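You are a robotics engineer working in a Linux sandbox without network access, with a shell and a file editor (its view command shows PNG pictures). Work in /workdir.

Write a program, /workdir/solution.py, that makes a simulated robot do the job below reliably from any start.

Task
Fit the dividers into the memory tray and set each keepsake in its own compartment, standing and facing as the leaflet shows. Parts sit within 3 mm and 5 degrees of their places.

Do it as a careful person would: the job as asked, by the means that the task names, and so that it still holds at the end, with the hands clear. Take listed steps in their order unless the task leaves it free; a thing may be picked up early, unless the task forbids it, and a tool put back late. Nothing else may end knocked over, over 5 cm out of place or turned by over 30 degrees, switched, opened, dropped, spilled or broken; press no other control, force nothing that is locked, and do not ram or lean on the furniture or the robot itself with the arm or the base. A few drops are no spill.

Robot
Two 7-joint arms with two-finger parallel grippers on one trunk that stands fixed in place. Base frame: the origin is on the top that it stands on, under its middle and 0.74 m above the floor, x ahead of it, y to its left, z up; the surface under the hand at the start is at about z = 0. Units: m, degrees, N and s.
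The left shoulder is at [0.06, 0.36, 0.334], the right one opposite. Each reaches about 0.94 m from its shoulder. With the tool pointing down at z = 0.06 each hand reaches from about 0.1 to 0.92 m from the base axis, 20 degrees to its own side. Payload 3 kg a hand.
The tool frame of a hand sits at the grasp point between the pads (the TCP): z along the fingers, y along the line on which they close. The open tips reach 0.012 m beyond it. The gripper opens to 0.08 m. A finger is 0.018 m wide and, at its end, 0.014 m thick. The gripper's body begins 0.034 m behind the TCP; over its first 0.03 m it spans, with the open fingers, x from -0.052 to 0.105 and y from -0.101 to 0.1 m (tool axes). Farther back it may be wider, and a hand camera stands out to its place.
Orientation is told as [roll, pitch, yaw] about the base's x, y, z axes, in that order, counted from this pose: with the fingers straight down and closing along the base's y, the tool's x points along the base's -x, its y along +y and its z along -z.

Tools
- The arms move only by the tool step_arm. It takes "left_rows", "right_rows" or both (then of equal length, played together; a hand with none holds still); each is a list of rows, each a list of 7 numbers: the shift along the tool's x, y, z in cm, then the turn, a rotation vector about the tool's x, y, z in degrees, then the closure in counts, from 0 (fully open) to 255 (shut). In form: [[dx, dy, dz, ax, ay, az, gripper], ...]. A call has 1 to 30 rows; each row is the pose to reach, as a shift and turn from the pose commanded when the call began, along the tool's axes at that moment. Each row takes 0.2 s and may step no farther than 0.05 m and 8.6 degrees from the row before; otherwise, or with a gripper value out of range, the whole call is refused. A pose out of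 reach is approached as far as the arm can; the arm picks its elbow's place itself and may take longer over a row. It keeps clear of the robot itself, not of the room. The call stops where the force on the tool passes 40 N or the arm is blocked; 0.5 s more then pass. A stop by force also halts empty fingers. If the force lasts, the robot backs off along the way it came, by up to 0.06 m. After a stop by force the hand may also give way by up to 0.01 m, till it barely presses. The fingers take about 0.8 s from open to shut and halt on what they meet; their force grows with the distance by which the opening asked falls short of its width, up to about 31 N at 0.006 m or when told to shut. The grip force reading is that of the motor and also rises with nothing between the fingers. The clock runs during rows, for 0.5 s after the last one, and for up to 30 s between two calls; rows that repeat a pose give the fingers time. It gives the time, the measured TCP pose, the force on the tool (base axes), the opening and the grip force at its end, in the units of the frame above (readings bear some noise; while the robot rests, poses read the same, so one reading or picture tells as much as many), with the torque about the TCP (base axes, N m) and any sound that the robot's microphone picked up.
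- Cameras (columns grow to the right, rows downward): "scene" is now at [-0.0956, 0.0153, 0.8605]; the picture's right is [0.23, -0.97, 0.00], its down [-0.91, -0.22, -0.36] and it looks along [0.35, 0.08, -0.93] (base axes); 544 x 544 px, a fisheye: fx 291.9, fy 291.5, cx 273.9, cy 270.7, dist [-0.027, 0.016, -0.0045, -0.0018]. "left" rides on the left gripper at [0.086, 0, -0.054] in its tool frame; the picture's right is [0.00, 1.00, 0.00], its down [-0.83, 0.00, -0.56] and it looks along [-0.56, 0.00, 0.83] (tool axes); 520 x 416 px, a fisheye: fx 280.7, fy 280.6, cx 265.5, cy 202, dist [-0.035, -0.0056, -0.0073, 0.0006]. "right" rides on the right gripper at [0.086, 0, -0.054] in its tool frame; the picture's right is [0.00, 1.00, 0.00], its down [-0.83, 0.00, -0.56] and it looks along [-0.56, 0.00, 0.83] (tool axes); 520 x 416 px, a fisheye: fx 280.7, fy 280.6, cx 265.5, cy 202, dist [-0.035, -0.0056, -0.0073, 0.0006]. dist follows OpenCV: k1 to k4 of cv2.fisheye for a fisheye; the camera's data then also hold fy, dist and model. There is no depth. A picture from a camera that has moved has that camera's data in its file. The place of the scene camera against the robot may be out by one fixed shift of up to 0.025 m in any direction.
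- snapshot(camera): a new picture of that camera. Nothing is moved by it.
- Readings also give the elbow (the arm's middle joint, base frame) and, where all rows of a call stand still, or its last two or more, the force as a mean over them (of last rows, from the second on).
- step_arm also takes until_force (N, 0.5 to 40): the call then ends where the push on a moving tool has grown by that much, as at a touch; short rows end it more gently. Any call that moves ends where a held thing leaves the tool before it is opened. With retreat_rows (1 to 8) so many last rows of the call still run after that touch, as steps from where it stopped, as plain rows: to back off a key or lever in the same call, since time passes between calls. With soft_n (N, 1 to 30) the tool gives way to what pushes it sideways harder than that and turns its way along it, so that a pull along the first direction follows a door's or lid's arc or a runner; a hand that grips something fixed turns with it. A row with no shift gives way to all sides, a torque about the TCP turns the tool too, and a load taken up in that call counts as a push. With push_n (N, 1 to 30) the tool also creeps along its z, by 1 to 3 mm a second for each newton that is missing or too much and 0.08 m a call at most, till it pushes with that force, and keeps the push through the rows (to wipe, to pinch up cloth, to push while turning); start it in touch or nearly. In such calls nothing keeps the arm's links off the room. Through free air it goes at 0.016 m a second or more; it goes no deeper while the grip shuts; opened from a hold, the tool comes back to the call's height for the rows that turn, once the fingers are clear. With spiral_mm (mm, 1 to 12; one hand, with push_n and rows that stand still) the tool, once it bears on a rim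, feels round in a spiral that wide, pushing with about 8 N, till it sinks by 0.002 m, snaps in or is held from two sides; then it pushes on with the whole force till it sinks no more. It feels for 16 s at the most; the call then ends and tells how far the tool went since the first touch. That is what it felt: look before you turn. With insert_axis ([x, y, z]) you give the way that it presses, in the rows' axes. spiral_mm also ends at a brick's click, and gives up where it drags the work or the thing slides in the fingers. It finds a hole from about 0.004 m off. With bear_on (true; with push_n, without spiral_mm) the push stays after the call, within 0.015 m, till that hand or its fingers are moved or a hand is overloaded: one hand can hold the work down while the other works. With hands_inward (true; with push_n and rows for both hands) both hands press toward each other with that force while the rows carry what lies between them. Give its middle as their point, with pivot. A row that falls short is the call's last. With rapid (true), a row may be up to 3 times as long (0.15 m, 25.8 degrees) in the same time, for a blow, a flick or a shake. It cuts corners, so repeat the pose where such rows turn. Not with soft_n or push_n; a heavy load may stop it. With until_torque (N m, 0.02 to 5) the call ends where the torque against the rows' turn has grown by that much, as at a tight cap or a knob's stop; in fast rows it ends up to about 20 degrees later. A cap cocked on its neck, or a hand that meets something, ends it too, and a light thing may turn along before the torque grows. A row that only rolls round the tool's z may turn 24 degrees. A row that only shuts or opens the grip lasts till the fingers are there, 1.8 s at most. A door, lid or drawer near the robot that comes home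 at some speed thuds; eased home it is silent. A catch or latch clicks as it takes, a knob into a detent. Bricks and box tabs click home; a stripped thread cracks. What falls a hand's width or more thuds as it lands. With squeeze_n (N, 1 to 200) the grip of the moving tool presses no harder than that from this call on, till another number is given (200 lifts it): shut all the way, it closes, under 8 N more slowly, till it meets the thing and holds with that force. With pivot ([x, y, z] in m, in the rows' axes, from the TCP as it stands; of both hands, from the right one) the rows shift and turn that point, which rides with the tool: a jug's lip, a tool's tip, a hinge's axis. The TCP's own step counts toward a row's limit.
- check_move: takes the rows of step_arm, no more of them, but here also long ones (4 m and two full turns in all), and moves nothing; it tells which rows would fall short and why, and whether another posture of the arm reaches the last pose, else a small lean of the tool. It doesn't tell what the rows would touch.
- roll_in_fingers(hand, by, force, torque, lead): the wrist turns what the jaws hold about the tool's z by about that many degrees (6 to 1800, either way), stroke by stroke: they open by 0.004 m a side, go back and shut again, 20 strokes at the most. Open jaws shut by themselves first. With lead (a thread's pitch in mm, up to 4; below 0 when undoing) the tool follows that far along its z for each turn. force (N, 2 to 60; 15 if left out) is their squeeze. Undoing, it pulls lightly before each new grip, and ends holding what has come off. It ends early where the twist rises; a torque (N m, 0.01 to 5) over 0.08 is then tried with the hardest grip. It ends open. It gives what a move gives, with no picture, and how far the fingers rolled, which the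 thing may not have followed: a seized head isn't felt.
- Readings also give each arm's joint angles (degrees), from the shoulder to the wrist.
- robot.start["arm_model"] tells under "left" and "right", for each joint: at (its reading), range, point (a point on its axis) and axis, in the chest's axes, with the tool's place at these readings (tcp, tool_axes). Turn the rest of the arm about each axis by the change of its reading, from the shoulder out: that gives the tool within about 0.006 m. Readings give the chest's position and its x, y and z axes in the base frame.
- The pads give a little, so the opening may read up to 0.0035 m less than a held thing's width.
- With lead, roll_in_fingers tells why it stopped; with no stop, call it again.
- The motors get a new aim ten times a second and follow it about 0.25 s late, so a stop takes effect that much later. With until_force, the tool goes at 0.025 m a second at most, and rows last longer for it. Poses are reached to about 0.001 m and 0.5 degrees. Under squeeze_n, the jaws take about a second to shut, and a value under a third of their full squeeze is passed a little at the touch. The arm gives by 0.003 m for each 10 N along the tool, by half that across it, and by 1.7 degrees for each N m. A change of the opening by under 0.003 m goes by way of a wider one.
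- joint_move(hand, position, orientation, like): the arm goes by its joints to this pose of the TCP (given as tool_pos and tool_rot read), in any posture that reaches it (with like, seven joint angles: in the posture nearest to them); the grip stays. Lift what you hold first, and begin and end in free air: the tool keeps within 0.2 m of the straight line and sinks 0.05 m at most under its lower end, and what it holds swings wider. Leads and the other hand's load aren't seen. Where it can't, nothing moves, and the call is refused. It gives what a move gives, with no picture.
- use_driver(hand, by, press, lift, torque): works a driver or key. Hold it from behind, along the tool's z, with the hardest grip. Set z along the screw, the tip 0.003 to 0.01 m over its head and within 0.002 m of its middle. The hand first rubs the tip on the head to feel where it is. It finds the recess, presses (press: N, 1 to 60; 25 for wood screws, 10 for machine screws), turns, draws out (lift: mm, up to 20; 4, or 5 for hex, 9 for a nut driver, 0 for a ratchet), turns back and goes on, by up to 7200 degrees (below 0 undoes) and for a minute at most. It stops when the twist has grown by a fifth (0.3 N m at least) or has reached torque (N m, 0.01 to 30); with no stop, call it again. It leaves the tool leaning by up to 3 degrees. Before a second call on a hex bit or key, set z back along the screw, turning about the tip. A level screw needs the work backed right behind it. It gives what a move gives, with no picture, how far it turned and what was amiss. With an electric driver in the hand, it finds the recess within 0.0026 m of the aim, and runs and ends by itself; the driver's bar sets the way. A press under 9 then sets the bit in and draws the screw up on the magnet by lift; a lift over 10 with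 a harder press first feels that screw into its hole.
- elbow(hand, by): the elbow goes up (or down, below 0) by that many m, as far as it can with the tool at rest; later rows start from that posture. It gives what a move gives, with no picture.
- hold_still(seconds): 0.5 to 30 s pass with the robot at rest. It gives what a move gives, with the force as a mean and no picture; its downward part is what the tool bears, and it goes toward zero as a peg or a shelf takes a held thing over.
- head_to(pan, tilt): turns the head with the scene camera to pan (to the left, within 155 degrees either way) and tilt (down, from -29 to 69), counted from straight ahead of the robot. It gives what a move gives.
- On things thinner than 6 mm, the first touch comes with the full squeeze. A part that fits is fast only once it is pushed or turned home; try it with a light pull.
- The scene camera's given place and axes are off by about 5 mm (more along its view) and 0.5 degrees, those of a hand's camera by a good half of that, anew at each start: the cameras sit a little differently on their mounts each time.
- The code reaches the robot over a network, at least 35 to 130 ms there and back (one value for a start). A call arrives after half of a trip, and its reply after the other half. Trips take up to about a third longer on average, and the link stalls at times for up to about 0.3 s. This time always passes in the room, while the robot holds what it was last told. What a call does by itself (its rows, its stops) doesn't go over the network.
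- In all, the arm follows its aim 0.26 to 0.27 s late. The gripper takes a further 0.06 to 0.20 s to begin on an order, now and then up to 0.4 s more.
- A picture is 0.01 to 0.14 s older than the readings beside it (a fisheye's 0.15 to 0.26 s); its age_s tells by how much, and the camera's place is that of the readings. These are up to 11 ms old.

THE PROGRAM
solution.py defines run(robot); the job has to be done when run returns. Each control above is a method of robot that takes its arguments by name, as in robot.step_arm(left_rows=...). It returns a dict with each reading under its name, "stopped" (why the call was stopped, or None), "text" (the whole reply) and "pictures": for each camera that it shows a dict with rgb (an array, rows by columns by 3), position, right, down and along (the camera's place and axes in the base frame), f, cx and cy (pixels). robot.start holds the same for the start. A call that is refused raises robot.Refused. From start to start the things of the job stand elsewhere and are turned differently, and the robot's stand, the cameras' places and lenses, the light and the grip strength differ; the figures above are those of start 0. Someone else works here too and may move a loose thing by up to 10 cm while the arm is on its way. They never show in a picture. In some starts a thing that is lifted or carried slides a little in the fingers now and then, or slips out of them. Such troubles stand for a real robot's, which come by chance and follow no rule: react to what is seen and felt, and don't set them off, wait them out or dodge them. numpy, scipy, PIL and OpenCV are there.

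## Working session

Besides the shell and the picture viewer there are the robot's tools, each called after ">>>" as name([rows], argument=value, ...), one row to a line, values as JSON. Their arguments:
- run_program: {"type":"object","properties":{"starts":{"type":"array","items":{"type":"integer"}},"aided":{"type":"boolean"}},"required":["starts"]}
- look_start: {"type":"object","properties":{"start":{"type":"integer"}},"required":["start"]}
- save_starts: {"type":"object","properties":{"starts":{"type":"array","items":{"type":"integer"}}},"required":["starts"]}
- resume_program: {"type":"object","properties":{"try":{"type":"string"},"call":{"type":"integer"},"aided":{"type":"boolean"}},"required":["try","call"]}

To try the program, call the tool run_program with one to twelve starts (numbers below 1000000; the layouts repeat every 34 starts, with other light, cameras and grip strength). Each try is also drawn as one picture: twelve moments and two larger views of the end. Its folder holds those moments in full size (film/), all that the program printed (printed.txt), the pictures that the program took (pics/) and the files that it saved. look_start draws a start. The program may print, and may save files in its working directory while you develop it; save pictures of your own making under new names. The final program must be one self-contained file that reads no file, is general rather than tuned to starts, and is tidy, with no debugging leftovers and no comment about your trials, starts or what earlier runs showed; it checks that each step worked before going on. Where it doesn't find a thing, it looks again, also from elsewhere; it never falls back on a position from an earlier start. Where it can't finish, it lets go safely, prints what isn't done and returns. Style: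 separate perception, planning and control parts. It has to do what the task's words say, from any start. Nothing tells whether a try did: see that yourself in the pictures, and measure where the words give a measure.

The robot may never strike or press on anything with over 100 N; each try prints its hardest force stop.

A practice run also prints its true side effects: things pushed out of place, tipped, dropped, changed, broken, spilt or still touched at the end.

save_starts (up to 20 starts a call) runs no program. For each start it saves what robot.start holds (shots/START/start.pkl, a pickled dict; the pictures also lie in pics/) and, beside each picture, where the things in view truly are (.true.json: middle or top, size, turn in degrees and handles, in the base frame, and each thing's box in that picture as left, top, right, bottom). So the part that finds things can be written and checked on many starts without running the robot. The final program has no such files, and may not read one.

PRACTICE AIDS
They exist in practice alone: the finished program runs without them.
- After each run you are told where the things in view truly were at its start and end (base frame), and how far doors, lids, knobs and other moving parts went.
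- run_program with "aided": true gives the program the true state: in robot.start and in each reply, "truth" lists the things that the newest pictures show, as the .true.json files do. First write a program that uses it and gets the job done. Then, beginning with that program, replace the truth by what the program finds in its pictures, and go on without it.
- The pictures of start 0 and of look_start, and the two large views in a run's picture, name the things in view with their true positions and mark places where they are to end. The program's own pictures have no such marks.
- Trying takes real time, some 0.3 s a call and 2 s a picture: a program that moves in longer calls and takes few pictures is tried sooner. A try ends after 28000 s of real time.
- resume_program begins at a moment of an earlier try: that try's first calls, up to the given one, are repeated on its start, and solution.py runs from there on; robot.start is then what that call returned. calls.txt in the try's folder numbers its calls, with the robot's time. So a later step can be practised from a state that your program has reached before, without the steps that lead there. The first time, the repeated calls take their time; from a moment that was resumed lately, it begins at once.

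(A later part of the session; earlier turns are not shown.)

```bash
cd /workdir; cat src/d_planning.py
```

```text
# ======================================================================================
# Planning
# ======================================================================================

HOVER = 0.075       # over a grip or a place: the hand's camera has it in the middle of its picture
HEADROOM = 0.06     # all that lies on the table is lower than this
WALL_GAP = np.array([0.0, 0.14])   # walls may stand this near to the mat, behind it and at its sides
BODY_GAP = 0.035    # kept from the robot's own body, of which BODY_SLACK may be given up at a stop
BODY_SLACK = 0.025
WORK_CENTRE = np.array([0.35, 0.0, 0.0])
MEETING_POINT = np.array([0.45, 0.0, 0.25])   # where one hand passes a thing to the other
PICK_GAP, RELEASE_GAP = 0.008, 0.002   # between each open finger and the thing
NUDGE_OPENING = 0.008
CORNER_LEANS = (0, -15, 15, -19, -24, -29, 30, -35, 42, 50, 56)   # for reaching in beside the robot's body
NO_LOAD = np.zeros((0, 3))
JOINT_WEIGHT = np.array([1.5, 1.5, 1, 1, 0.7, 0.7, 0.3]) / 180


def other(hand):
    return HANDS[1 - HANDS.index(hand)]


def resting(hand, tool):
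    """The posture of an idle arm that leaves the most room for the other hand's tool at this pose."""
    x, y, _ = apply(MIRROR[hand], tool[:3, 3]) - SHOULDER
    return TURNED_IN if np.hypot(x, y) < 0.27 and y > x else PARKED


def effort(start, goal):
    return np.linalg.norm((goal - start) * JOINT_WEIGHT, axis=-1)


def distances(a, b):
    """From each point of one set to each of another."""
    squares = (a ** 2).sum(axis=-1)[..., None] + (b ** 2).sum(axis=-1)[..., None, :] - 2 * a @ np.swapaxes(b, -1, -2)
    return np.sqrt(squares.clip(0))


class Space:
    """The room that one arm has, with the other arm at rest and perhaps a load in either hand."""

    def __init__(self, scene, hand, other_joints=PARKED, load=NO_LOAD, other_load=NO_LOAD):
        self.scene, self.hand = scene, hand
        frames = link_frames(other(hand), other_joints)
        self.other, self.other_load = ball_centres(frames), apply(frames[-1], other_load)
        self.loaded = len(load) > 0
        self.points = np.vstack([(0, 0, TIP), load])
        self.radii = np.concatenate([BALL_RADIUS, np.full(len(self.points), 0.004)])
        self.links = np.concatenate([BALL_LINK, np.full(len(self.points), 6)])
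        self.gripper = np.arange(len(self.radii)) >= len(BALL_RADIUS) - GRIPPER_BALLS

    def gaps(self, joints, low=False):
        """Gaps to each kind of obstacle in each posture, that to the robot's body first.

        A low gripper is among the things on the table, where hand_gap checks it instead.
        """
        frames = link_frames(self.hand, joints)
        centres = np.concatenate([ball_centres(frames), carried(frames[-1], self.points)], axis=1)
        x, y, z = np.moveaxis(centres, -1, 0)
        near, far = self.scene.table.low - WALL_GAP, self.scene.table.high + WALL_GAP
        inner = self.links < 4
        own = distances(centres, centres[:, inner]) - self.radii[inner]
        own[:, self.links[:, None] - self.links[inner] < 3] = 1
        body = np.concatenate([distances(centres, self.other) - BALL_RADIUS, own[..., self.links[inner] < 2]], axis=-1)
        body[:, self.gripper[:, None] & (np.concatenate([BALL_LINK, BALL_LINK[BALL_LINK < 2]]) == 0)] = 1
        body[:, self.links < 4, len(BALL_LINK):] = 1
        body = body.min(axis=-1) - BODY_GAP
        fixed = [body, own.min(axis=-1), np.min([far[0] - x, far[1] - y, y - near[1]], axis=0),
                 distances(centres, self.other_load).min(axis=-1, initial=1) - 0.025]
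        loose = [z - HEADROOM, STAND.distance(centres) - 0.005]
        deep = (z - self.radii < HEADROOM) & ~self.gripper & (self.links > 1)
        if low and deep.any():
            loose[0][deep] = np.min([z[deep], *(solid.distance(apply(inverse(frame), centres[deep]))
                                                for solid, frame in self.scene.solids())], axis=0) - 0.005
        if self.scene.leaflet.pose is not None:
            loose.append(LEAFLET.distance(apply(inverse(self.scene.leaflet.pose), centres)) - 0.012)
        moving = self.links > 1
        gaps = [(gap - self.radii)[:, moving].min(axis=1) for gap in fixed]
        gaps += [(gap - self.radii)[:, moving & ~(self.gripper & low)].min(axis=1) for gap in loose]
        return np.array([*gaps, column_gap(frames[-1]), *([-frames[-1][:, 2, 2] - 0.4] * self.loaded)]).T

    def options(self, tool, low=False):
        """Clear postures for a pose of the tool, and how awkward each is."""
        joints = postures(self.hand, tool)
        room = np.minimum(joints - JOINT_LOW, JOINT_HIGH - joints)
        costs = (3 * np.exp(-room / 12).sum(axis=1) + (np.abs(joints[:, [2, 4]]) / 110).sum(axis=1) ** 2
                 + np.maximum(np.abs(joints[:, 0]) - 90, 0) / 45 + np.exp((35 - joints[:, 3]) / 12)
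                 + 0.7 * np.exp(-(joints[:, 5] / 12) ** 2)
                 + np.maximum(-link_frames(self.hand, joints)[WRIST_LINK, :, 0, 3] - 0.02, 0) / 0.01)
        best = np.argsort(costs)[:100:2]
        if not len(best):
            return joints, costs
        gaps = self.gaps(joints[best], low)
        clear = (gaps[:, 0] > -BODY_SLACK) & (gaps[:, 1:].min(axis=1) > 0)
        return joints[best][clear], costs[best][clear] + 1.2 * np.exp(-gaps[clear].min(axis=1) / 0.015)

    def hovering(self, hover, lows, low_costs):
        """The cost and the posture of hovering such that one of the low postures is near."""
        highs, high_costs = self.options(hover)
        change = np.abs(lows[:, None] - highs).max(axis=-1)
        costs = np.where(change < 40, (low_costs[:, None] + high_costs) / 2 + change / 60, np.inf).min(axis=0)
        return (costs.min(), highs[costs.argmin()]) if np.isfinite(costs).any() else (np.inf, None)

    def path(self, start, goal, seed=0):
        """Postures between which the joints can move evenly, from start to goal; None if there are none."""
        def gaps(joints):
            return np.column_stack([self.gaps(joints), wrist_gap(joints)])

        def free(a, b):
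            return np.all(gaps(np.linspace(a, b, 2 + int(np.abs(b - a).max() / 3))) >= least)

        least = np.minimum(gaps(np.array([start, goal])).min(axis=0), 0) - 1e-6
        if free(start, goal):
            return [goal]
        random = np.random.default_rng(seed)
        nodes = random.uniform([-150, -80, -60, 50, -30, -15, -200], [150, 60, 60, 165, 30, 15, 110], (560, 7))
        nodes[:, 5] += 180 - nodes[:, 1] - nodes[:, 3]
        nodes[:200] = np.linspace(start, goal, 200) + random.normal(0, 16, (200, 7))
        nodes[200:260] = np.repeat([start, goal], 30, axis=0) + random.normal(0, 8, (60, 7))
        for end, rise, inward in product((start, goal), (0.06, 0.14, 0.22), (0, 0.1)):
            tool = tool_at(self.hand, end)
            above = postures(self.hand, raised(pose(inward * unit(WORK_CENTRE - tool[:3, 3]) * [1, 1, 0]) @ tool, rise))
            nodes = np.vstack([nodes, above[np.argsort(effort(end, above))[:12:4]]])
        nodes = nodes[np.all((nodes > JOINT_LOW + 8) & (nodes < JOINT_HIGH - 8), axis=1)]
        nodes = np.vstack([start, goal, nodes[gaps(nodes).min(axis=1) > 0.005]])
        lengths = effort(nodes[:, None], nodes) ** 1.3 + 0.15
        known_free = set()
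        for _ in range(600):
            distance, previous = dijkstra(lengths, indices=1, return_predecessors=True)
            if np.isinf(distance[0]):
                break
            route = [0]
            while route[-1] != 1:
                route.append(previous[route[-1]])
            for edge in zip(route, route[1:]):
                if edge not in known_free and not free(*nodes[list(edge)]):
                    lengths[edge] = lengths[edge[::-1]] = 0
                    break
                known_free.add(edge)
            else:
                return list(nodes[route[1:]])
        return None


def gap_between(pieces, obstacles, enough=0.02):
    """The least gap between two lists of (solid, pose) pairs."""
    gap = enough
    for (piece, frame), (solid, place) in product(pieces, obstacles):
        if np.linalg.norm(frame[:3, 3] - place[:3, 3]) > piece.reach + solid.reach + gap:
            continue
        relative = inverse(place) @ frame
        corners = apply(relative, piece.corners)
        if np.all(corners.min(axis=0) < solid.high + gap) and np.all(corners.max(axis=0) > solid.low - gap):
            for body, points in ((solid, apply(relative, piece.edge_points)),
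                                 (piece, apply(inverse(relative), solid.edge_points))):
                close = np.all((points > body.low - gap) & (points < body.high + gap), axis=1)
                gap = body.distance(points[close]).min(initial=gap)
    return gap


def hand_gap(tool, opening, obstacles):
    """How far the fingers and the palm are from the table, the stand and (solid, pose) pairs."""
    pieces = [(PALM, tool), *((finger, tool @ pose((0, side * opening / 2, 0))) for side, finger in FINGERS.items())]
    lowest = min(apply(frame, piece.corners)[:, 2].min() for piece, frame in pieces)
    return gap_between(pieces, [*obstacles, (STAND, np.eye(4))], min(lowest, 0.02))


def hold_of(grip, lean=0):
    """The tool's pose in the frame of the thing that it holds."""
    centred = pose((-0.75 * TIP * np.sin(np.radians(lean)), 0, 0), turn("y", lean))
    return flat_pose(grip.x * MM, grip.y * MM, grip.angle, grip.tips * MM + TIP) @ DOWN @ centred


@dataclass
class Grasp:
    hold: np.ndarray    # the tool's pose in the frame of the part
    width: float
    cost: float = 0.0
    rest: np.ndarray = field(default_factory=lambda: np.eye(4))   # how the part is to lie at a spot on the table


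def known_grasps(part, leans):
    return [Grasp(hold_of(grip, lean), grip.width * MM, grip.cost + abs(lean) / 15)
            for grip, lean in product(part.grips, leans)]


def level_holds(part, point, heading, lean, depths):
    """Holds with the pads level, and the fingertips about so many mm under a point but clear of the table."""
    tool = flat_pose(*point[:2], heading, point[2]) @ hold_of(Grip(0, 0), lean)
    deepest = apply(tool, FINGERS[1].corners)[:, 2].min() - 2 * MM
    depths = np.unique(np.minimum(np.array(depths) * MM, deepest))
    return [inverse(part.pose) @ raised(tool, -depth) for depth in depths]


def grounded(solid, frame):
    """The pose, shifted so that the solid lies on the table at the origin."""
    lowest = apply(frame, solid.corners)[:, 2].min(initial=frame[2, 3])
    return pose((*-apply(frame, solid.centre)[:2], -lowest)) @ frame


def pinch(points):
    """Where the pads meet points in the tool's frame, and how prone those are to squeeze out; None if they would."""
    x, y, z = points.T / MM
    under = (np.abs(x) < PAD_WIDTH / 2 - 1.5) & (np.abs(z) < TIP / MM - 2)
    beside = (np.abs(x) < PAD_WIDTH / 2 + 2) & (z < TIP / MM + 1.5)
    if under.sum() < 30:
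        return None
    low, high = y[under].min(), y[under].max()
    slope = max(low - y[beside].min(), y[beside].max() - high) / 3.5
    one, two = (points[under & (np.abs(y - side) < 0.5), ::2] / MM for side in (low, high))
    offset = np.maximum(one.min(axis=0) - two.max(axis=0), two.min(axis=0) - one.max(axis=0)).clip(0)
    skew = np.linalg.norm(offset) / (high - low + 1)
    twisted = min(np.ptp(0.985 * y[under] + side * 0.174 * across[under]) for across in (x, z) for side in (-1, 1))
    return (low * MM, high * MM, slope + skew + max(high - low - twisted, 0)) if slope < 0.5 and skew < 0.45 else None


def rough_grasps(part):
    """Grasps that will do to fetch a keepsake from however it lies, and to set it down as upright as can be."""
    solid, grasps = part.solid, []
    surface = np.vstack([solid.surface[0], solid.edge_points])
    x, y, _ = part.pose[:3, 2] if 6 < tilt_of(part.pose) < 174 else part.pose[:3, 0]
    headings = np.degrees(np.arctan2(y, x)) + np.arange(0, part.period if part.stands else 360, 15)
    for heading, slide, lean in product(headings, (0, -7, 7, -13, 13, -17, 17), CORNER_LEANS):
        point = part.centre + turn("z", heading)[:, 0] * slide * MM
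        for hold in level_holds(part, point, heading, lean, (9, 5, 2, -1, -6, -10, -13)):
            if met := pinch(apply(inverse(hold), surface)):
                low, high, flaw = met
                hold = hold @ pose((0, (low + high) / 2, 0))
                new_lean = np.degrees(np.arctan2(hold[2, 0], -hold[2, 2])).clip(min(CORNER_LEANS), max(CORNER_LEANS))
                rest = grounded(solid, DOWN @ pose(rotation=turn("y", new_lean)) @ inverse(hold))
                off_middle = np.linalg.norm(apply(inverse(hold), solid.centre)[::2] - (0, 0.004))
                cost = 3 * flaw + off_middle / 0.008 + max(abs(lean), abs(new_lean)) / 15
                cost += max(tilt_of(rest) - 10, 0) / 4
                grasps.append(Grasp(hold, high - low, cost, rest))
    return grasps


def cross_grasps(divider):
    """Grasps across a fallen divider; those near an end leave the most of it for the other hand."""
    solid, frame, grasps = divider.solid, divider.pose, []
    level = flat_pose(0, 0, -yaw_of(frame)) @ frame
    width, rest = np.ptp(apply(level, solid.corners)[:, 1]), grounded(solid, level)
    for inset, side, spin, lean in product(np.arange(0.012, solid.high[0], 0.014), (-1, 1), (0, 180), (0, -15, 20)):
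        point = apply(frame, solid.centre + (side * (solid.high[0] - inset), 0, 0))
        for hold in level_holds(divider, point, yaw_of(frame) + spin, lean, (6, 3, 0)):
            depth = point[2] - apply(frame @ hold, (0, 0, TIP))[2]
            facing_in = side * hold[0, 0] < 0
            grasps.append(Grasp(hold, width, inset / 0.03 + abs(lean) / 8 + 2 * facing_in - depth / 0.002, rest))
    return grasps


def roll_of(hold):
    """By how much the tool is rolled about a divider's length, from standing over its upper edge."""
    return np.degrees(np.arctan2(-hold[1, 2], -hold[2, 2]))


def load_of(solid, held):
    """Points that outline a held solid, in the tool's frame."""
    return apply(held, np.vstack([solid.corners[::max(len(solid.corners) // 8, 1)],
                                  np.linspace(solid.low, solid.high, 9)]))


def viewpoint(point, distance, yaw, lean=0):
    """A pose of the tool from which its camera looks at a point."""
    axes = turn("z", yaw) @ DOWN[:3, :3] @ turn("y", lean)
    return pose(point - axes @ (CAMERA_PLACE + distance * CAMERA_AXIS), axes)


@dataclass
class Stop:
    """One end of a transfer: the thing's pose there, and the tool's pose and posture over it."""
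    cost: float
    frame: np.ndarray
    hover: np.ndarray
    joints: np.ndarray
    opening: float
    lift: float = 0.0         # how far over its place the thing is let go, for the fingers to have room
    idle: np.ndarray = None   # the other arm's posture meanwhile


@dataclass
class Transfer:
    cost: float
    part: Part
    hand: str
    grasp: Grasp
    pick: Stop
    place: Stop
    final: bool = True

    @property
    def hold(self):
        return self.grasp.hold


class Planner:
    """Chooses the hand, the grip and the postures for moving a part."""

    def __init__(self, scene):
        self.scene = scene
        self.refused = []   # (hand, tool pose) that have failed
        self.cleared = []   # the parts that have been put out of the way

    def forget(self):
        self.refused, self.cleared = [], []

    def is_refused(self, hand, tool):
        return any(hand == which and np.all(np.less(difference(tool, known), (0.006, 6)))
                   for which, known in self.refused)

    def _stop(self, part, hand, hold, frame, opening, room, lift=0.0):
        """The stop with the handiest hover from which the way down is clear, or None."""
        tool, obstacles = raised(frame @ hold, lift), self.scene.solids(part)
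        if self.is_refused(hand, tool):
            return None
        idle = resting(other(hand), tool)
        space = Space(self.scene, hand, idle, load_of(part.solid, inverse(hold)))
        lows = space.options(tool, low=True)
        if not len(lows[0]):
            return None
        gate = raised(frame @ hold, self.gate_height(part, frame, hold))
        back, inward = -tool[:3, 2] * [1, 1, 0], unit((WORK_CENTRE - tool[:3, 3]) * [1, 1, 0])
        for aside in (0, 0.04, 0.08):
            hover = pose(HOVER * back + aside * inward) @ raised(frame @ hold, HOVER)
            cost, joints = space.hovering(hover, *lows)
            if joints is not None and not self.is_refused(hand, hover):
                way = [pose(share * (hover - gate)[:3, 3]) @ gate for share in (0, 0.2, 0.4, 0.7)]
                least = min(min(hand_gap(step, opening, obstacles), self.load_gap(part, step @ inverse(hold)))
                            for step in way)
                if least > 1.5 * MM:
                    cost += aside / 0.06 + lift / 0.008
                    cost += 2 * np.exp(-min(room, least) / 0.003) + 3 * np.exp(-column_gap(tool) / 0.003)
                    return Stop(cost, frame, hover, joints, opening, lift, idle)
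        return None

    def load_gap(self, part, frame):
        return gap_between([(part.solid, frame)], [*self.scene.solids(part), (STAND, np.eye(4))], 0.01)

    def gate_height(self, part, frame, hold):
        """How far to rise straight up for the fingers to clear the thing, or the thing its surroundings."""
        heights = apply(frame, part.solid.corners)[:, 2]
        near = [apply(place, solid.corners)[:, 2].max() for solid, place in self.scene.solids(part)
                if gap_between([(part.solid, frame)], [(solid, place)], 0.005) < 0.005]
        return min(max(heights.max() - (frame @ hold)[2, 3] + TIP + 0.009,
                       max(near, default=0) - heights.min() + 0.008), HOVER)

    def pick_stop(self, part, hand, grasp, frame):
        tool, obstacles = frame @ grasp.hold, self.scene.solids(part)
        if column_gap(tool) < 0 or hand_gap(tool, grasp.width, obstacles) < 0.5 * MM:
            return None
        for gap in (PICK_GAP, PICK_GAP / 2, PICK_GAP / 3):
            opening = grasp.width + 2 * gap
            room = hand_gap(tool, opening, obstacles)
            if room > 1.5 * MM and hand_gap(tool, grasp.width + 6 * MM, [(part.solid, frame)]) > 1 * MM:
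                return self._stop(part, hand, grasp.hold, frame, opening, room * gap / PICK_GAP)
        return None

    def place_stop(self, part, hand, grasp, spot):
        frame, opening = spot @ grasp.rest, grasp.width + 2 * RELEASE_GAP
        lift, room = self.release_lift(part, frame @ grasp.hold, opening)
        return None if lift is None else self._stop(part, hand, grasp.hold, frame, opening, room + 0.002, lift)

    def best_place(self, part, hand, grasp, spots):
        stops = filter(None, (self.place_stop(part, hand, grasp, spot) for spot in spots))
        return min(stops, key=lambda stop: stop.cost, default=None)

    def release_lift(self, part, tool, opening, highest=0.022):
        """How far the tool must stay over a pose for the fingers to open there, and their room then."""
        lift, obstacles = 0.0, self.scene.solids(part)
        while lift < (0.001 if part.is_divider else highest):
            room = hand_gap(raised(tool, lift), opening, obstacles)
            if room > 1.0 * MM:
                return lift, room
            lift += max(1.05 * MM - room, 1.0 * MM)
        return None, 0.0

    def transfers(self, part, origin, spots, grasps, bound=np.inf):
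        """The best way to move the part from a pose to any of some spots, if it costs less than the bound."""
        best, patience = None, 30
        for grasp, hand in sorted(product(grasps, HANDS), key=lambda way: way[0].cost):
            if grasp.cost + 1.5 > bound or patience < 0:
                break
            picks = [stop for frame in (part.alike(origin) if tilt_of(origin) < 6 else [origin])
                     if (stop := self.pick_stop(part, hand, grasp, frame)) and grasp.cost + stop.cost < bound]
            places = [stop for spot in (spots if picks else ()) if (stop := self.place_stop(part, hand, grasp, spot))]
            patience -= bool(places)
            for pick, place in product(picks, places):
                cost = grasp.cost + pick.cost + place.cost + effort(pick.joints, place.joints)
                if cost < bound:
                    best, bound = Transfer(cost, part, hand, grasp, pick, place), cost
        return best

    def free_spots(self, part):
        """A few places on the table with room round them, the handiest first, each as a list of poses."""
        obstacles = [*self.scene.solids(part), (STAND, np.eye(4))]
        points = np.array(list(product(np.arange(0.14, 0.56, 0.04), np.arange(-0.4, 0.41, 0.04), [0.01])))
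        room = np.min([solid.distance(apply(inverse(frame), points)) for solid, frame in obstacles], axis=0)
        good = (room > 0.05) & self.scene.table.holds(points, part.solid.radius + 0.03)
        awkward = np.linalg.norm(points - WORK_CENTRE, axis=1) - 3 * np.minimum(room, part.solid.radius + 0.07)
        return [[frame for yaw in range(0, 360, 45)
                 if gap_between([(part.solid, frame := flat_pose(x, y, yaw))], obstacles) > 0.018]
                for x, y, _ in points[good][np.argsort(awkward[good])][:12:3]]

    def direct(self, part, origin):
        targets = part.alike(self.scene.target(part))
        upright = self.transfers(part, origin, targets, known_grasps(part, (0,)))
        if upright and upright.cost < 9:
            return upright
        return self.transfers(part, origin, targets, known_grasps(part, (-15, 15, -30, 30)),
                              upright.cost if upright else np.inf) or upright

    def staging(self, part, bound=np.inf):
        """A transfer to a free spot: from there the part can go straight to its place, or at least lies better."""
        for rough in (False,) * int(part.stands) + (True,) * (not part.is_divider):
            grasps = rough_grasps(part) if rough else known_grasps(part, CORNER_LEANS)
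            for spots in filter(None, self.free_spots(part)):
                move = self.transfers(part, part.pose, spots, grasps, bound)
                if move is None:
                    break
                if not part.stands or self.direct(part, move.place.frame):
                    return replace(move, final=False)
        return None

    def fetching(self, divider):
        """The best way to pick up a fallen divider. Where it can go shows only once it is in the hand."""
        best = None
        for grasp, hand in sorted(product(cross_grasps(divider), HANDS), key=lambda way: way[0].cost):
            if best and grasp.cost + 1 > best.cost:
                break
            stop = self.pick_stop(divider, hand, grasp, divider.pose)
            if stop and (best is None or grasp.cost + stop.cost < best.cost):
                best = Transfer(grasp.cost + stop.cost, divider, hand, grasp, stop, stop, final=False)
        return best

    def passing(self, divider, giver, hold):
        """The giver's posture and pose for holding a divider out, and the other hand's transfer of it from there."""
        taker, best, bound = other(giver), None, np.inf
        targets = divider.alike(self.scene.target(divider))
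        fits = [(grasp, stop) for grasp in known_grasps(divider, (0, -15, 15, -30, 30))
                if (stop := self.best_place(divider, taker, grasp, targets))]
        for yaw in range(0, 360, 30):
            station = pose(MEETING_POINT, turn("z", yaw) @ turn("x", roll_of(hold) / 2)) @ pose(-divider.solid.centre)
            giving, offered, joints = self.handiest(giver, [station @ hold], PARKED)
            for (grasp, place), frame in product(fits, divider.alike(station)):
                tool, cost = frame @ grasp.hold, giving + grasp.cost + place.cost
                if cost + 1 >= bound or self.is_refused(taker, tool) or difference(tool, offered)[0] < 0.06:
                    continue
                space, hover = Space(self.scene, taker, joints), tool @ pose((0, 0, -HOVER))
                lows = space.options(tool)
                taking, high = space.hovering(hover, *lows) if len(lows[0]) else (np.inf, None)
                if cost + taking < bound:
                    bound, pick = cost + taking, Stop(taking, frame, hover, high, FULL_OPENING / 2)
                    best = joints, offered, Transfer(bound, divider, taker, grasp, pick, place)
        return best

    def next_move(self, part):
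        """A transfer of the part to its place, or else to a better spot, or else of a neighbour out of its way."""
        if part.stands:
            direct = self.direct(part, part.pose)
            if self.scene.in_compartment(part) or direct and (direct.cost < 15 or part.is_divider):
                return direct
            move = self.staging(part, direct.cost - 3 if direct else np.inf) or direct
        else:
            move = self.fetching(part) if part.is_divider else self.staging(part)
        for neighbour in self.scene.neighbours(part):
            if move is None and neighbour not in self.cleared:
                move = self.staging(neighbour)
                self.cleared.append(neighbour)
        return move

    def way_out(self, part):
        """The motion that drags a keepsake on the tray's floor, squared up, to where a divider is out; or None."""
        scene, divider = self.scene, self.scene.divider_beside(part)
        if not part.draggable or part in scene.loose() or divider.fitted or abs(wrap(tilt_of(part.pose), 180)) > 6:
            return None
        frame = inverse(scene.tray.pose) @ part.pose
        (x, y), line = frame[:2, 3], divider.place[0, 3]
        gap = flat_pose(line, y - wrap(y, PITCH * MM), -wrap(yaw_of(frame), 90))
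        if any(one.fitted and not one.is_divider and difference(one.place, gap)[0] < 0.04 for one in scene.parts):
            gap = pose((0.022 * np.sign(x - line), 0, 0)) @ gap
        return scene.tray.pose @ gap @ inverse(scene.tray.pose @ flat_pose(x, y))

    def redirect(self, move, final):
        """The transfer with a new stop for the part in hand: at its place if final, else anywhere safe."""
        part = move.part
        for spots in [part.alike(self.scene.target(part))] if final else self.free_spots(part):
            if stop := self.best_place(part, move.hand, move.grasp, spots):
                return replace(move, place=stop, final=final)
        return self.redirect(move, False) if final else replace(move, place=move.pick, final=False)

    def touching(self, part, x, opening, joints):
        """The hand, its hold and its stop for pressing on a part in the tray, so many mm from its middle."""
        base = part.pose[2, 3] - part.solid.high[2] * (tilt_of(part.pose) > 90)
        ways, frame = [], flat_pose(*part.pose[:2, 3], yaw_of(part.pose), base)
        for lean in (0, -15, 15, -30, 30):
            for hand, angle in product(HANDS, range(0, 360, 45)):
                hold = hold_of(Grip(0, part.solid.high[2] / MM, angle, x), lean)
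                room = hand_gap(frame @ hold, opening, self.scene.solids(part))
                if room > 3 * MM and (stop := self._stop(part, hand, hold, frame, opening, room)):
                    ways.append((stop.cost + abs(lean) / 10 + effort(joints[hand], stop.joints), hand, hold, stop))
            if ways and min(way[0] for way in ways) < 5:
                break
        return min(ways, key=lambda way: way[0])[1:] if ways else None

    def handiest(self, hand, tools, start):
        """The handiest of these poses of the tool with its posture, as (cost, pose, posture)."""
        best = np.inf, None, None
        for tool in tools:
            joints, costs = Space(self.scene, hand).options(tool)
            if len(joints) and not self.is_refused(hand, tool):
                costs = costs + effort(start, joints)
                best = min(best, (costs.min(), tool, joints[costs.argmin()]), key=lambda option: option[0])
        return best
```

```bash
cd /workdir; cat src/f_task.py
```

```text
# ======================================================================================
# The job
# ======================================================================================

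ALL_ROUND = range(-180, 180, 30)
HEAVIEST = 2.8                 # N; no part weighs as much
MOVES = 10                     # so many may be spent on one part in one round,
PATIENCE, ALL_PATIENCE = 500, 3000   # and so many seconds on it, and on the whole job


class Lookout:
    """Finds and measures things, by looking from wherever it takes."""

    def __init__(self, pilot):
        self.pilot, self.scene = pilot, pilot.scene

    def calibrate(self, hand):
        """Measures the tray and the mount of the hand's camera from several sides; tells whether that worked."""
        tray = self.scene.tray
        self.pilot.cameras[hand] = Camera()
        views = [self.pilot.view_of(apply(tray.pose, np.array([x, y, RIM]) * MM), 0.24,
                                    range(heading - 60, heading + 61, 20), [hand], [lean])
                 for x, y, heading, lean in ((60, 45, -70, 0), (-60, 45, 0, -25), (-60, -45, 70, 0), (60, -45, 0, 0))]
        views = [view for view in views if view]
        return len(views) > 1 and self.scene.align_hand(views)

    def take_stock(self):
        """Finds what is on the table, and brings the three cameras to agree."""
        scene = self.scene
        self.pilot.arms.call("head_to", pan=0, tilt=69)
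        for _ in range(3):
            scene.find_furniture(self.pilot.overview())
            if all([self.calibrate(hand) for hand in HANDS]):
                break
        view, measured = self.pilot.overview(), scene.tray.pose
        scene.align_head(view)
        scene.find_furniture(view)
        scene.tray.pose = measured
        scene.find_dividers(view)
        unseen = scene.open_points()
        views = chain([view], self._comb(unseen[~scene.in_sight(view, unseen)], WORK_CENTRE))
        while any(part.pose is None for part in scene.parts) and (view := next(views, None)):
            scene.survey(view)

    def _view_near(self, point):
        """A view of a point; where the hands have no room for that, of one beside it."""
        beside = point + 0.07 * unit(WORK_CENTRE - point)
        return (self.pilot.view_of(point, 0.26, ALL_ROUND, HANDS, (0, 25))
                or self.pilot.view_of(beside, 0.26, ALL_ROUND, HANDS, (0, 25)))

    def _comb(self, unseen, start):
        """Views from the hands till these points have been seen, those near the start first."""
        while len(unseen):
            crowds = (distances(unseen, unseen) < 0.1).sum(axis=1)
            point = unseen[np.argmax(crowds * np.exp(-np.linalg.norm(unseen - start, axis=1) / 0.15))]
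            unseen = unseen[np.linalg.norm(unseen - point, axis=1) > 0.05]
            if view := self._view_near(point):
                yield view
                unseen = unseen[~self.scene.in_sight(view, unseen)] if len(unseen) else unseen

    def _pinpoint(self, part, spot, view):
        """The part's pose, however it lies, if it is at a spot that a view shows; else None."""
        distance = 0.18 + part.solid.radius / 2
        views = [self.pilot.view_of(spot[:3, 3], distance, heading + np.arange(-40, 41, 20), HANDS, (0, 10, 25))
                 for heading in yaw_of(spot) + np.array([-90, 0, 90])]
        return locate([view, *filter(None, views)], part, spot, self.scene.solids(part))

    def find(self, part):
        """Looks for a part all over the table, beginning where it was last."""
        scene, tried = self.scene, []
        if part.is_divider:
            scene.track(self.pilot.overview(), scene.holder)
        start = part.last_place * [1, 1, 0]
        for view in chain(filter(None, [self._view_near(start)]), self._comb(scene.open_points(), start)):
            for spot in scene.suspects(view, part)[:3]:
                if all(difference(spot, known)[0] > 0.025 for known in tried):
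                    tried.append(spot)
                    part.pose = self._pinpoint(part, spot, view)
                    if part.pose is not None:
                        return
        raise Stuck("it is nowhere to be seen")

    def sight_ends(self, divider):
        """Measures a divider from the side, where both of its ends show."""
        centre, heading = apply(divider.pose, divider.solid.centre), yaw_of(divider.pose)
        for askew in ((-20, 0, 20), (-40, 40)):
            view = self.pilot.view_of(centre, 0.22, [heading + side + more for side in (-90, 90) for more in askew],
                                      HANDS, (0, 25))
            if view and self.scene.confirm(view, divider, 0.015):
                return
        divider.lose()
        raise Setback("it isn't where it was")

    def inspect(self, part, hand=None):
        """Measures a part in its place: from where a hand is, if that will do, else from other sides."""
        centre, heading = apply(part.pose, part.solid.centre), yaw_of(part.pose)
        if part.is_divider:
            stations = [(0.24, heading + np.array([0, 15, 180, 195]) + more, HANDS, [0]) for more in (40, -55, 60)]
        else:
            stations = [(0.15, range(more, 360, 90), HANDS, [lean]) for more, lean in ((0, 20), (30, 0), (60, 10))]
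        for station in [None] * (hand is not None and not part.is_divider) + stations:
            view = self.pilot.view_of(centre, *station) if station else self.pilot.look(hand)
            if view and not self.scene.follow_tray(view):
                raise TrayMoved("the tray isn't where it was")
            if view and self.scene.examine(view, part):
                return
        part.lose()
        raise Setback("it can't be made out in its place")


class Fitter:
    """Carries out one transfer: picks the part up, and sets it down or fits it."""

    RETRIES = 2   # of seating the part, before it is set down to be gripped afresh

    def __init__(self, pilot, move):
        self.pilot, self.arms, self.scene, self.planner = pilot, pilot.arms, pilot.scene, pilot.planner
        self.move, self.part = move, move.part

    @property
    def hand(self):
        return self.move.hand

    def carry_out(self):
        self._grip()
        try:
            self._deliver()
        except Slipped:
            self.part.pose = self.arms.tool(self.hand) @ inverse(self.move.hold)
            self.part.lose()
            raise
        except Jammed:
            self.part.pose = self.arms.tool(self.hand) @ inverse(self.move.hold)
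            self.planner.refused.append((self.hand, self.arms.tool(self.hand)))
            self.arms.release(self.hand, self.move.pick.opening)
            raise

    def _note_hold(self, frame):
        """Notes how the part, just gripped at this pose, sits in the fingers."""
        raise NotImplementedError

    def _seat(self):
        """Brings the part from the hover to its place in the tray, and gives that place."""
        raise NotImplementedError

    def _aim_at_part(self, reach):
        """Looks at the part; gives its pose if it lies about as planned."""
        part, planned = self.part, self.move.pick.frame
        if not self.scene.confirm(self.pilot.look(self.hand), part, reach):
            self.planner.refused.append((self.hand, self.move.pick.hover))
            part.lose()
            raise Setback("it isn't where it was")
        frame = part.turned_like(part.pose, planned)
        distance, angle = difference(frame, planned)
        if distance > 0.025 or angle > 25:
            raise Setback("it lies otherwise than was thought")
        return frame

    def _check_reach(self, hand, tool):
        if not self.arms.can_reach(hand, tool):
            self.planner.refused.append((hand, tool))
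            raise Setback("the arm can't reach there")

    def _look_at_tray(self, held):
        """Measures the tray, past the part that is held at this pose in the tool's frame; gives the view."""
        view = self.pilot.look(self.hand)
        if not self.scene.follow_tray(view, (self.part.solid, view.tool @ held)):
            raise TrayMoved("the tray isn't where it was")
        return view

    def _shut(self, tool):
        """Shuts the fingers on the part; tells whether they hold it."""
        move = self.move
        return self.arms.grip(self.hand, move.grasp.width, 0.006, load_of(self.part.solid, inverse(move.hold)))

    def _grip(self):
        """Takes hold of the part where it lies."""
        move, part, hand, arms = self.move, self.part, self.hand, self.arms
        arms.preset(hand, move.pick.opening)
        self.pilot.hover(hand, move.pick)
        frame = self._aim_at_part(0.025)
        height = self.planner.gate_height(part, frame, move.hold)
        self._check_reach(hand, frame @ move.hold)
        arms.glide(hand, raised(frame @ move.hold, height))
        if self.scene.open_between(apply(arms.tool(hand), CAMERA_PLACE), part.centre, *self.scene.solids(part)):
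            frame = self._aim_at_part(0.004)
        tool = frame @ move.hold
        arms.settle(hand, raised(tool, height))
        if arms.feel(hand, tool, 0.005, 5) or not self._shut(tool):
            print("  width", arms.opening(hand), move.grasp.width)  # dbg
            self.planner.refused.append((hand, tool))
            arms.release(hand, move.pick.opening)
            if not part.fitted:
                part.lose()   # they may have turned it over
            raise Setback("the fingers didn't get round it")
        print("  gripped", arms.opening(hand), round(move.grasp.width, 4), ((inverse(tool) @ arms.tool(hand))[:3, 3] * 1000).round(1))  # dbg
        if move.final:
            self._note_hold(frame)
        part.pose, part.fitted = None, False

    def _gripped_pose(self, frame):
        """The part's pose now that the pads have drawn it from this one to their middle."""
        tool = self.arms.tool(self.hand)
        centred = tool @ inverse(self.move.hold)
        offset = (frame - centred)[:3, 3]
        return pose(offset - offset @ tool[:3, 1] * tool[:3, 1]) @ centred

    def _lift(self):
        self._leave(self.move.pick)

    def _deliver(self):
        """Takes the part to its stop; failing that to another, and in the end down to what is under it."""
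        arms, part = self.arms, self.part
        for attempt in range(5):
            try:
                if attempt == 0:
                    self._lift()
                self.pilot.hover(self.hand, self.move.place)
                seat = self._seat() if self.move.final else self._set_down(self.move.place.frame)
                break
            except (Slipped, Jammed):
                raise
            except Setback as setback:
                print(f"{part.name}: {setback}")
                self.pilot.rise(self.hand)
                if isinstance(setback, TrayMoved):
                    self.scene.track(self.pilot.overview(), self.scene.tray)
                self.move = self.planner.redirect(self.move, self.move.final and attempt < self.RETRIES)
        else:
            below = arms.tool(self.hand) @ inverse(self.move.hold)
            part.pose = self._set_down(raised(below, -apply(below, part.solid.corners)[:, 2].min()))
            arms.release(self.hand, self.move.pick.opening)
            part.lose()
            raise Setback("there is no way to take it anywhere")
        arms.let_go(self.hand, self.move.place.opening)
        part.pose = seat
        if not self.move.final and (tilt_of(seat) > 1 or attempt > 0):
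            part.lose()
        self._leave(self.move.place)

    def _leave(self, stop):
        """Goes straight up from a stop, and on to its hover."""
        arms, hand, start = self.arms, self.hand, self.arms.aim[self.hand]
        if arms.move(hand, raised(start, self.planner.gate_height(self.part, stop.frame, self.move.hold)), 0.005):
            raise Bumped("the hand was stopped on its way up")
        if hand in arms.loads and arms.weight(hand) > HEAVIEST:
            arms.feel(hand, start, 0.002, 8)
            raise Jammed("it doesn't come free")
        arms.glide(hand, stop.hover)

    def _set_down(self, frame):
        """Lowers the part toward a pose till it stands."""
        tool = frame @ self.move.hold
        self.arms.glide(self.hand, raised(tool, self.arms.aim[self.hand][2, 3] - tool[2, 3]))
        if not self.arms.feel(self.hand, raised(tool, max(self.move.place.lift, 0.012)), 0.004, 4):
            self.arms.feel(self.hand, raised(tool, self.move.place.lift or -0.002), 0.0015, 3)
        return frame


class KeepsakeFitter(Fitter):
    """Sets a keepsake in its compartment, by sight."""

    def _note_hold(self, frame):
        self.held = Held(self.pilot.look(self.hand), self.part.solid, self._gripped_pose(frame),
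                         self.scene.solids(self.part))

    def _sight(self):
        """Measures the keepsake in the fingers and the tray under it; gives the pose that it is to take."""
        view = self._look_at_tray(self.held.pose)
        if not self.held.measure(view, self.scene.solids()):
            raise Setback("it can't be made out in the fingers")
        return self.part.turned_like(self.scene.target(self.part), view.tool @ self.held.pose)

    def _seat(self):
        hand, arms = self.hand, self.arms
        tool = self._sight() @ inverse(self.held.pose)
        self._check_reach(hand, raised(tool, self.move.place.lift))
        arms.glide(hand, raised(tool, (DEPTH + 8) * MM))
        for _ in range(2):
            seat = self._sight()
            tool = seat @ inverse(self.held.pose)
            lift, _ = self.planner.release_lift(self.part, tool, self.move.place.opening, 0.028)
            if lift is None:
                raise Setback("there is no room to let go")
            over = raised(tool, max(lift, 0.004))
            if arms.feel(hand, over, 0.004, 5):
                raise Setback("it met something on the way down")
            arms.trim(hand, over, self.held.pose[:3, 3])
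        if lift < 0.004:
            arms.move(hand, raised(tool, lift or -0.002), 0.001, until_force=4)
        print("  down", round(lift, 4), ((inverse(seat) @ arms.tool(hand) @ self.held.pose)[:3, 3] * 1000).round(1))  # dbg
        return seat


class DividerFitter(Fitter):
    """Fits a divider into its slots, by touch: their play is less than the hand's precision.

    Heights are those of the divider's lower edge over the tray's floor, in mm.
    """

    RETRIES = 1
    LEAD = 12         # so much lower is the end that goes in first,
    SHORT_OF = 1.5    # and so far short of its place
    BESIDE = (7, 7)   # with the ends so far aside, they miss the slots

    def _aim_at_part(self, reach):
        """From above its ends don't show, so its place along its length stays as it was seen from the side."""
        planned = self.move.pick.frame
        if self.part.fitted:   # then the tray tells where it is
            if not self.scene.follow_tray(self.pilot.look(self.hand)):
                raise TrayMoved("the tray isn't where it was")
< truncated lines 314-345 >
        return abs(torque) > 0.13 or self.arms.weight(self.hand) < -4

    def _level(self):
        """Rests the divider on the rim beside its slots, which levels it in the fingers and tells its height."""
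        arms, hand, pads = self.arms, self.hand, inverse(self.held)[0, 3]
        along = 10 * np.sign(pads) * (self.part.solid is SHORT_DIVIDER)   # its notches miss the long dividers
        arms.glide(hand, self._tool([DEPTH + 36] * 2, along, self.BESIDE))
        if not arms.move(hand, self._tool([DEPTH - 12] * 2, along, self.BESIDE), 0.002, until_force=10):
            raise Setback("it doesn't come to rest on the rim")
        self._report("level")  # dbg
        tool = arms.tool(hand)
        self.held = inverse(tool) @ flat_pose(*tool[:2, 3], yaw_of(tool @ self.held), RIM * MM) @ pose((-pads, 0, 0))
        arms.move(hand, raised(arms.aim[hand], 0.005))

    def _gauge(self):
        """Touches the tray's wall with one end, which tells where along its length the divider is held."""
        arms, hand, half = self.arms, self.hand, self.part.solid.high[0]
        depth = 4 if self.part.solid is SHORT_DIVIDER else 12
        heights = DEPTH - depth + np.array([0, 2 * self.LEAD])
        arms.move(hand, self._tool(heights + 3 * depth, 13, self.BESIDE))
        if (arms.feel(hand, self._tool(heights, 13, self.BESIDE), 0.005, 5)
                or not arms.move(hand, self._tool(heights, -6, self.BESIDE), 0.0008, until_force=1.8)):
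            self._report("nogauge")  # dbg
            raise Setback("it doesn't find the tray's wall")
        self._report("gauge")  # dbg
        tool = self._look_at_tray(self.held).tool
        end = apply(inverse(self.scene.target(self.part)) @ tool @ self.held, (-half, 0, depth * MM))
        print("   offset", round((END_IN_SLOT * MM - half - end[0]) * 1000, 1))  # dbg
        self.held = self.held @ pose((END_IN_SLOT * MM - half - end[0], 0, 0))
        arms.move(hand, self._tool(heights + depth + 8, END_IN_SLOT + 3, self.BESIDE), 0.005)

    def _enter(self, end, heights, along):
        """Lowers one end into its slot, wagging it if it rests on the rim; gives the heights reached, or None."""
        arms, hand, moving = self.arms, self.hand, np.array([1 - end, 1.0])
        for wag, descent in ((0, 6.5), (2, 1.5), (3.5, 1.5)):
            shares = np.arange(1, 17 if wag else 7) / (16 if wag else 6)
            asides = wag * np.sin(4 * np.pi * shares) * (1.15 - 0.5 * shares)
            poses = [self._tool(heights - share * descent * moving, along, aside * moving)
                     for share, aside in zip(shares, asides)]
            stopped = arms.follow(hand, [*poses, poses[-1]], until_force=15)
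            self._report(f"end{end} {wag}")  # dbg
            heights = heights - descent * moving
            if not stopped and not self._bears():
                return heights
        return None

    def _shake(self, size):
        angles, heights = np.linspace(0, 2 * np.pi, 25)[1:], [self._height() - 2] * 2
        offsets = size * np.sin([2 * angles, 3 * angles]) * np.linspace(1, 0.6, len(angles))
        self.arms.follow(self.hand, [self._tool(heights, along, (aside, aside)) for along, aside in offsets.T],
                         until_force=15)

    def _press_home(self):
        """Slides the divider down, shaking it where it catches on another; tells whether it got home."""
        halfway = [(DEPTH / 2 - 2.5, 1.5)] * (self.part.solid is SHORT_DIVIDER)
        for height, shake in halfway + [(-3, 1.5), (-3, 2), (-3, 2.5), (-3, 0)]:
            stopped = self.arms.move(self.hand, self._tool((height, height)), 0.001, until_force=5)
            self._report("home")  # dbg
            if not 2.5 < self._height() < DEPTH - 5:
                break
            if shake and (stopped or self._bears()):
                self._shake(shake)
        return self._height() <= 2.5

    def _insert(self):
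        """One end goes in short of its slot's back and is pushed against it, which brings the other over its slot."""
        arms, hand = self.arms, self.hand
        heights = np.array([DEPTH + 3.0, DEPTH + 3 + self.LEAD])
        arms.settle(hand, self._tool(heights, self.SHORT_OF), apply(self.held, (-self.part.solid.high[0], 0, 0)))
        self._report("over")  # dbg
        heights = self._enter(0, heights, self.SHORT_OF)
        if heights is None:
            return False
        heights = np.array([heights[0] - 1.5, DEPTH + 3])
        arms.glide(hand, self._tool(heights, -self.SHORT_OF))
        self._report("over")  # dbg
        return self._enter(1, heights, -self.SHORT_OF) is not None and self._press_home()

    def _seat(self):
        arms, hand, part = self.arms, self.hand, self.part
        for _ in range(3):
            tool = self._look_at_tray(self.held).tool
            self.held = inverse(tool) @ part.turned_like(tool @ self.held, self.scene.target(part))
            self._check_reach(hand, self._tool((0, 0)))
            # A long divider has to be centred to rest on the rim; a short one has to be level to reach the wall.
            for probe in (self._gauge, self._level) if part.solid is LONG_DIVIDER else (self._level, self._gauge):
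                probe()
            if self._insert():
                return part.turned_like(self.scene.target(part), arms.tool(hand) @ inverse(self.move.hold))
            self._leave(self.move.place)
        raise Setback("it doesn't find its slots")


class FallenDividerFitter(DividerFitter):
    """Picks a fallen divider up across its width; the other hand then takes it by its faces, to fit it."""

    def _shut(self, tool):
        deeper = min(0.003, apply(tool, FINGERS[1].corners)[:, 2].min() - 0.001)
        self.arms.move(self.hand, raised(tool, -deeper), 0.001, until_force=3)
        return self._shut_on_divider(self.move)

    def _shut_on_divider(self, move):
        return self.arms.grip(move.hand, 0.014, 0.014, load_of(self.part.solid, inverse(move.hold)))

    def _lift(self):
        super()._lift()
        hold, centre = self.move.hold, pose(self.part.solid.centre)
        if self.arms.opening(self.hand) < 0.008:   # the fingers have turned it on edge
            hold = centre @ pose(rotation=turn("x", wrap(roll_of(hold), 180))) @ inverse(centre) @ hold
            if abs(roll_of(hold)) < 90:
                self.move = self.planner.redirect(replace(self.move, grasp=Grasp(hold, 4 * MM)), final=True)
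                self.held = inverse(hold)
        if not self.move.final:
            if way := self.planner.passing(self.part, self.hand, hold):
                self._hand_over(*way)
            else:
                self.move = self.planner.redirect(self.move, final=False)

    def _hand_over(self, joints, offered, move):
        arms, giver, taker, tool = self.arms, self.hand, move.hand, move.pick.frame @ move.hold
        print("  pass", giver, round(roll_of(self.move.hold)), (self.move.hold[:3, 3] * 1000).round(), (move.hold[:3, 3] * 1000).round(), round(tilt_of(move.hold @ DOWN)), round(move.cost, 1))  # dbg
        self.pilot.go(giver, joints, offered)
        arms.preset(taker, move.pick.opening)
        self.pilot.hover(taker, move.pick)
        self._check_reach(taker, tool)
        self.pilot.look(taker)  # dbg
        if arms.feel(taker, tool, 0.005, 5) or not self._shut_on_divider(move):
            self.planner.refused.append((taker, tool))
            arms.release(taker, move.pick.opening)
            arms.glide(taker, move.pick.hover)
            raise Setback("the other hand didn't get round it")
        print("  taken", arms.opening(taker), arms.readings[taker + "_force"], arms.readings[giver + "_force"])  # dbg
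        self.move, self.held = move, inverse(move.hold)
        arms.release(giver, FULL_OPENING / 2)
        arms.glide(giver, offered @ pose((0, 0, -0.06)))
        self.pilot.look(taker)  # dbg


class Job:
    """The leaflet's steps, each checked before the next."""

    def __init__(self, robot):
        self.arms, self.scene = Arms(robot), Scene()
        self.planner = Planner(self.scene)
        self.pilot = Pilot(self.arms, self.scene, self.planner)
        self.lookout = Lookout(self.pilot)
        self.deadline = self.arms.time() + ALL_PATIENCE

    def _hover_over(self, part, x, opening):
        """Brings the fingertips over a part's top, so many mm from its middle; gives the hand, hold and stop."""
        way = self.planner.touching(part, x, opening, {hand: self.arms.joints(hand) for hand in HANDS})
        if way is None:
            raise Stuck("no hand can get at it")
        hand, _, stop = way
        print(part.name, "nudge", hand, round(stop.cost, 1))  # dbg
        self.arms.preset(hand, opening)
        self.pilot.hover(hand, stop)
        return way

    def press(self, divider):
        """Presses down the higher end of a divider that has gone most of its way in."""
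        arms = self.arms
        x = np.sign(divider.pose[2, 0]) * (divider.solid.high[0] / MM - PITCH / 2 - 2)
        hand, hold, stop = self._hover_over(divider, x, 0)
        if self.scene.follow_tray(self.pilot.look(hand)):
            home = divider.turned_like(self.scene.target(divider), divider.pose) @ hold
            arms.glide(hand, raised(home, DEPTH * MM))
            arms.move(hand, raised(home, -0.005), 0.0015, until_force=12)
            arms.move(hand, raised(home, DEPTH * MM), 0.005)
            arms.glide(hand, stop.hover)
        return hand

    def _drag(self, hand, tool, motion, stop):
        """Presses lightly on a keepsake, with the tool at this pose, and takes it along through a motion."""
        arms = self.arms
        arms.settle(hand, raised(tool, 0.005))
        if not arms.feel(hand, raised(tool, -0.005), 0.0008, 2):
            raise Setback("the fingertips don't feel it")
        start = arms.aim[hand]
        arms.follow(hand, [start, start, *arms.line(hand, motion @ start, 0.001), motion @ start], push_n=3)
        arms.move(hand, raised(arms.aim[hand], 0.01), 0.003)
        arms.glide(hand, stop.hover)

    def nudge(self, part):
        """Drags a keepsake that stands in its compartment to its place."""
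        scene = self.scene
        hand, hold, stop = self._hover_over(part, 0, NUDGE_OPENING)
        view = self.pilot.look(hand)
        if scene.follow_tray(view) and scene.examine(view, part) and scene.misfit(part) > 0.4:
            frame = part.turned_like(part.pose, stop.frame)
            self._drag(hand, frame @ hold, part.turned_like(scene.target(part), frame) @ inverse(frame), stop)
        return hand

    def dig_out(self, part):
        """Drags a keepsake that has fallen into the tray to where the fingers fit round it."""
        motion = self.planner.way_out(part)
        if motion is None:
            raise Stuck("no hand can get at it")
        hand, hold, stop = self._hover_over(part, 0, 0)
        part.lose()
        self._drag(hand, stop.frame @ hold, motion, stop)
        return hand

    def advance(self, part):
        """Makes one move toward getting the part into its place; gives the hand that made it."""
        if part.is_divider and self.scene.in_compartment(part) and part.pose[2, 3] < (FLOOR + 9) * MM:
            return self.press(part)
        if part.pose is None:
            self.lookout.find(part)
        elif part.is_divider:
            self.lookout.sight_ends(part)
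        if part.draggable and self.scene.in_compartment(part):
            return self.nudge(part)
        move = self.planner.next_move(part)
        if move is None:
            return self.dig_out(part)
        print(move.part.name, move.hand, round(move.cost, 1), move.final, round(move.grasp.width * 1000), (move.hold[:3, 3] * 1000).round(), round(tilt_of(move.pick.frame @ move.hold @ DOWN)), round(tilt_of(move.place.frame @ move.hold @ DOWN)), round(tilt_of(move.place.frame)))  # dbg
        moved = move.part
        kind = KeepsakeFitter if not moved.is_divider else DividerFitter if moved.stands else FallenDividerFitter
        fitter = kind(self.pilot, move)
        fitter.carry_out()
        return fitter.hand

    def recover(self, setback):
        for hand in HANDS:
            self.pilot.rise(hand)
        if isinstance(setback, TrayMoved):
            self.scene.track(self.pilot.overview(), self.scene.tray)

    def fit(self, part, limit):
        """Works on a part till it is seen to sit in its place; with each look it may be a little farther off."""
        part.fitted, hand = False, None
        deadline = min(self.arms.time() + PATIENCE, self.deadline)
        for moves_left in range(MOVES, -1, -1):
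            try:
                if self.scene.in_compartment(part):
                    self.lookout.inspect(part, hand)
                    part.fitted, limit = self.scene.misfit(part) < limit, min(limit + 0.05, 1)
                if part.fitted or not moves_left or self.arms.time() > deadline:
                    break
                hand = self.advance(part)
            except Setback as setback:
                print(f"{part.name}: {setback}")
                self.recover(setback)
                hand = None
                if isinstance(setback, Stuck):
                    break
        self.planner.forget()

    def fit_dividers(self, solid):
        """Fits the dividers of one length; one that can't be got at is tried again after the others."""
        dividers = [part for part in self.scene.parts if part.solid is solid]
        for divider in dividers * 2:
            if not divider.fitted:
                self.fit(divider, 0.9)
            if divider.fitted:
                divider.pose = self.scene.target(divider)
        if not all(divider.fitted for divider in dividers):
            raise Setback("the later steps need these dividers")

    def work(self):
        self.lookout.take_stock()
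        self.fit_dividers(LONG_DIVIDER)
        self.fit_dividers(SHORT_DIVIDER)
        keepsakes = [part for part in self.scene.parts if not part.is_divider]
        for limit in (0.5, 0.7):   # the second round is a last look at each, and mends what has shifted
            for keepsake in keepsakes:
                self.fit(keepsake, limit)
                self.fit_dividers(SHORT_DIVIDER)   # one may have come out to free the keepsake

    def finish(self):
        """Takes the hands away, and tells what isn't done."""
        for hand in self.pilot.lower_first():
            try:
                self.pilot.rise(hand)
                self.pilot.park(hand)
            except Setback as setback:
                print(setback)
        self.pilot.look("scene")  # dbg
        undone = [part.name for part in self.scene.parts if not part.fitted]
        print("Not done: " + ", ".join(undone) if undone else "All parts are in their places.")


def run(robot):
    job = Job(robot)
    try:
        job.work()
    except Setback as setback:
        print(f"Stopped: {setback}")
    finally:
        job.finish()
```

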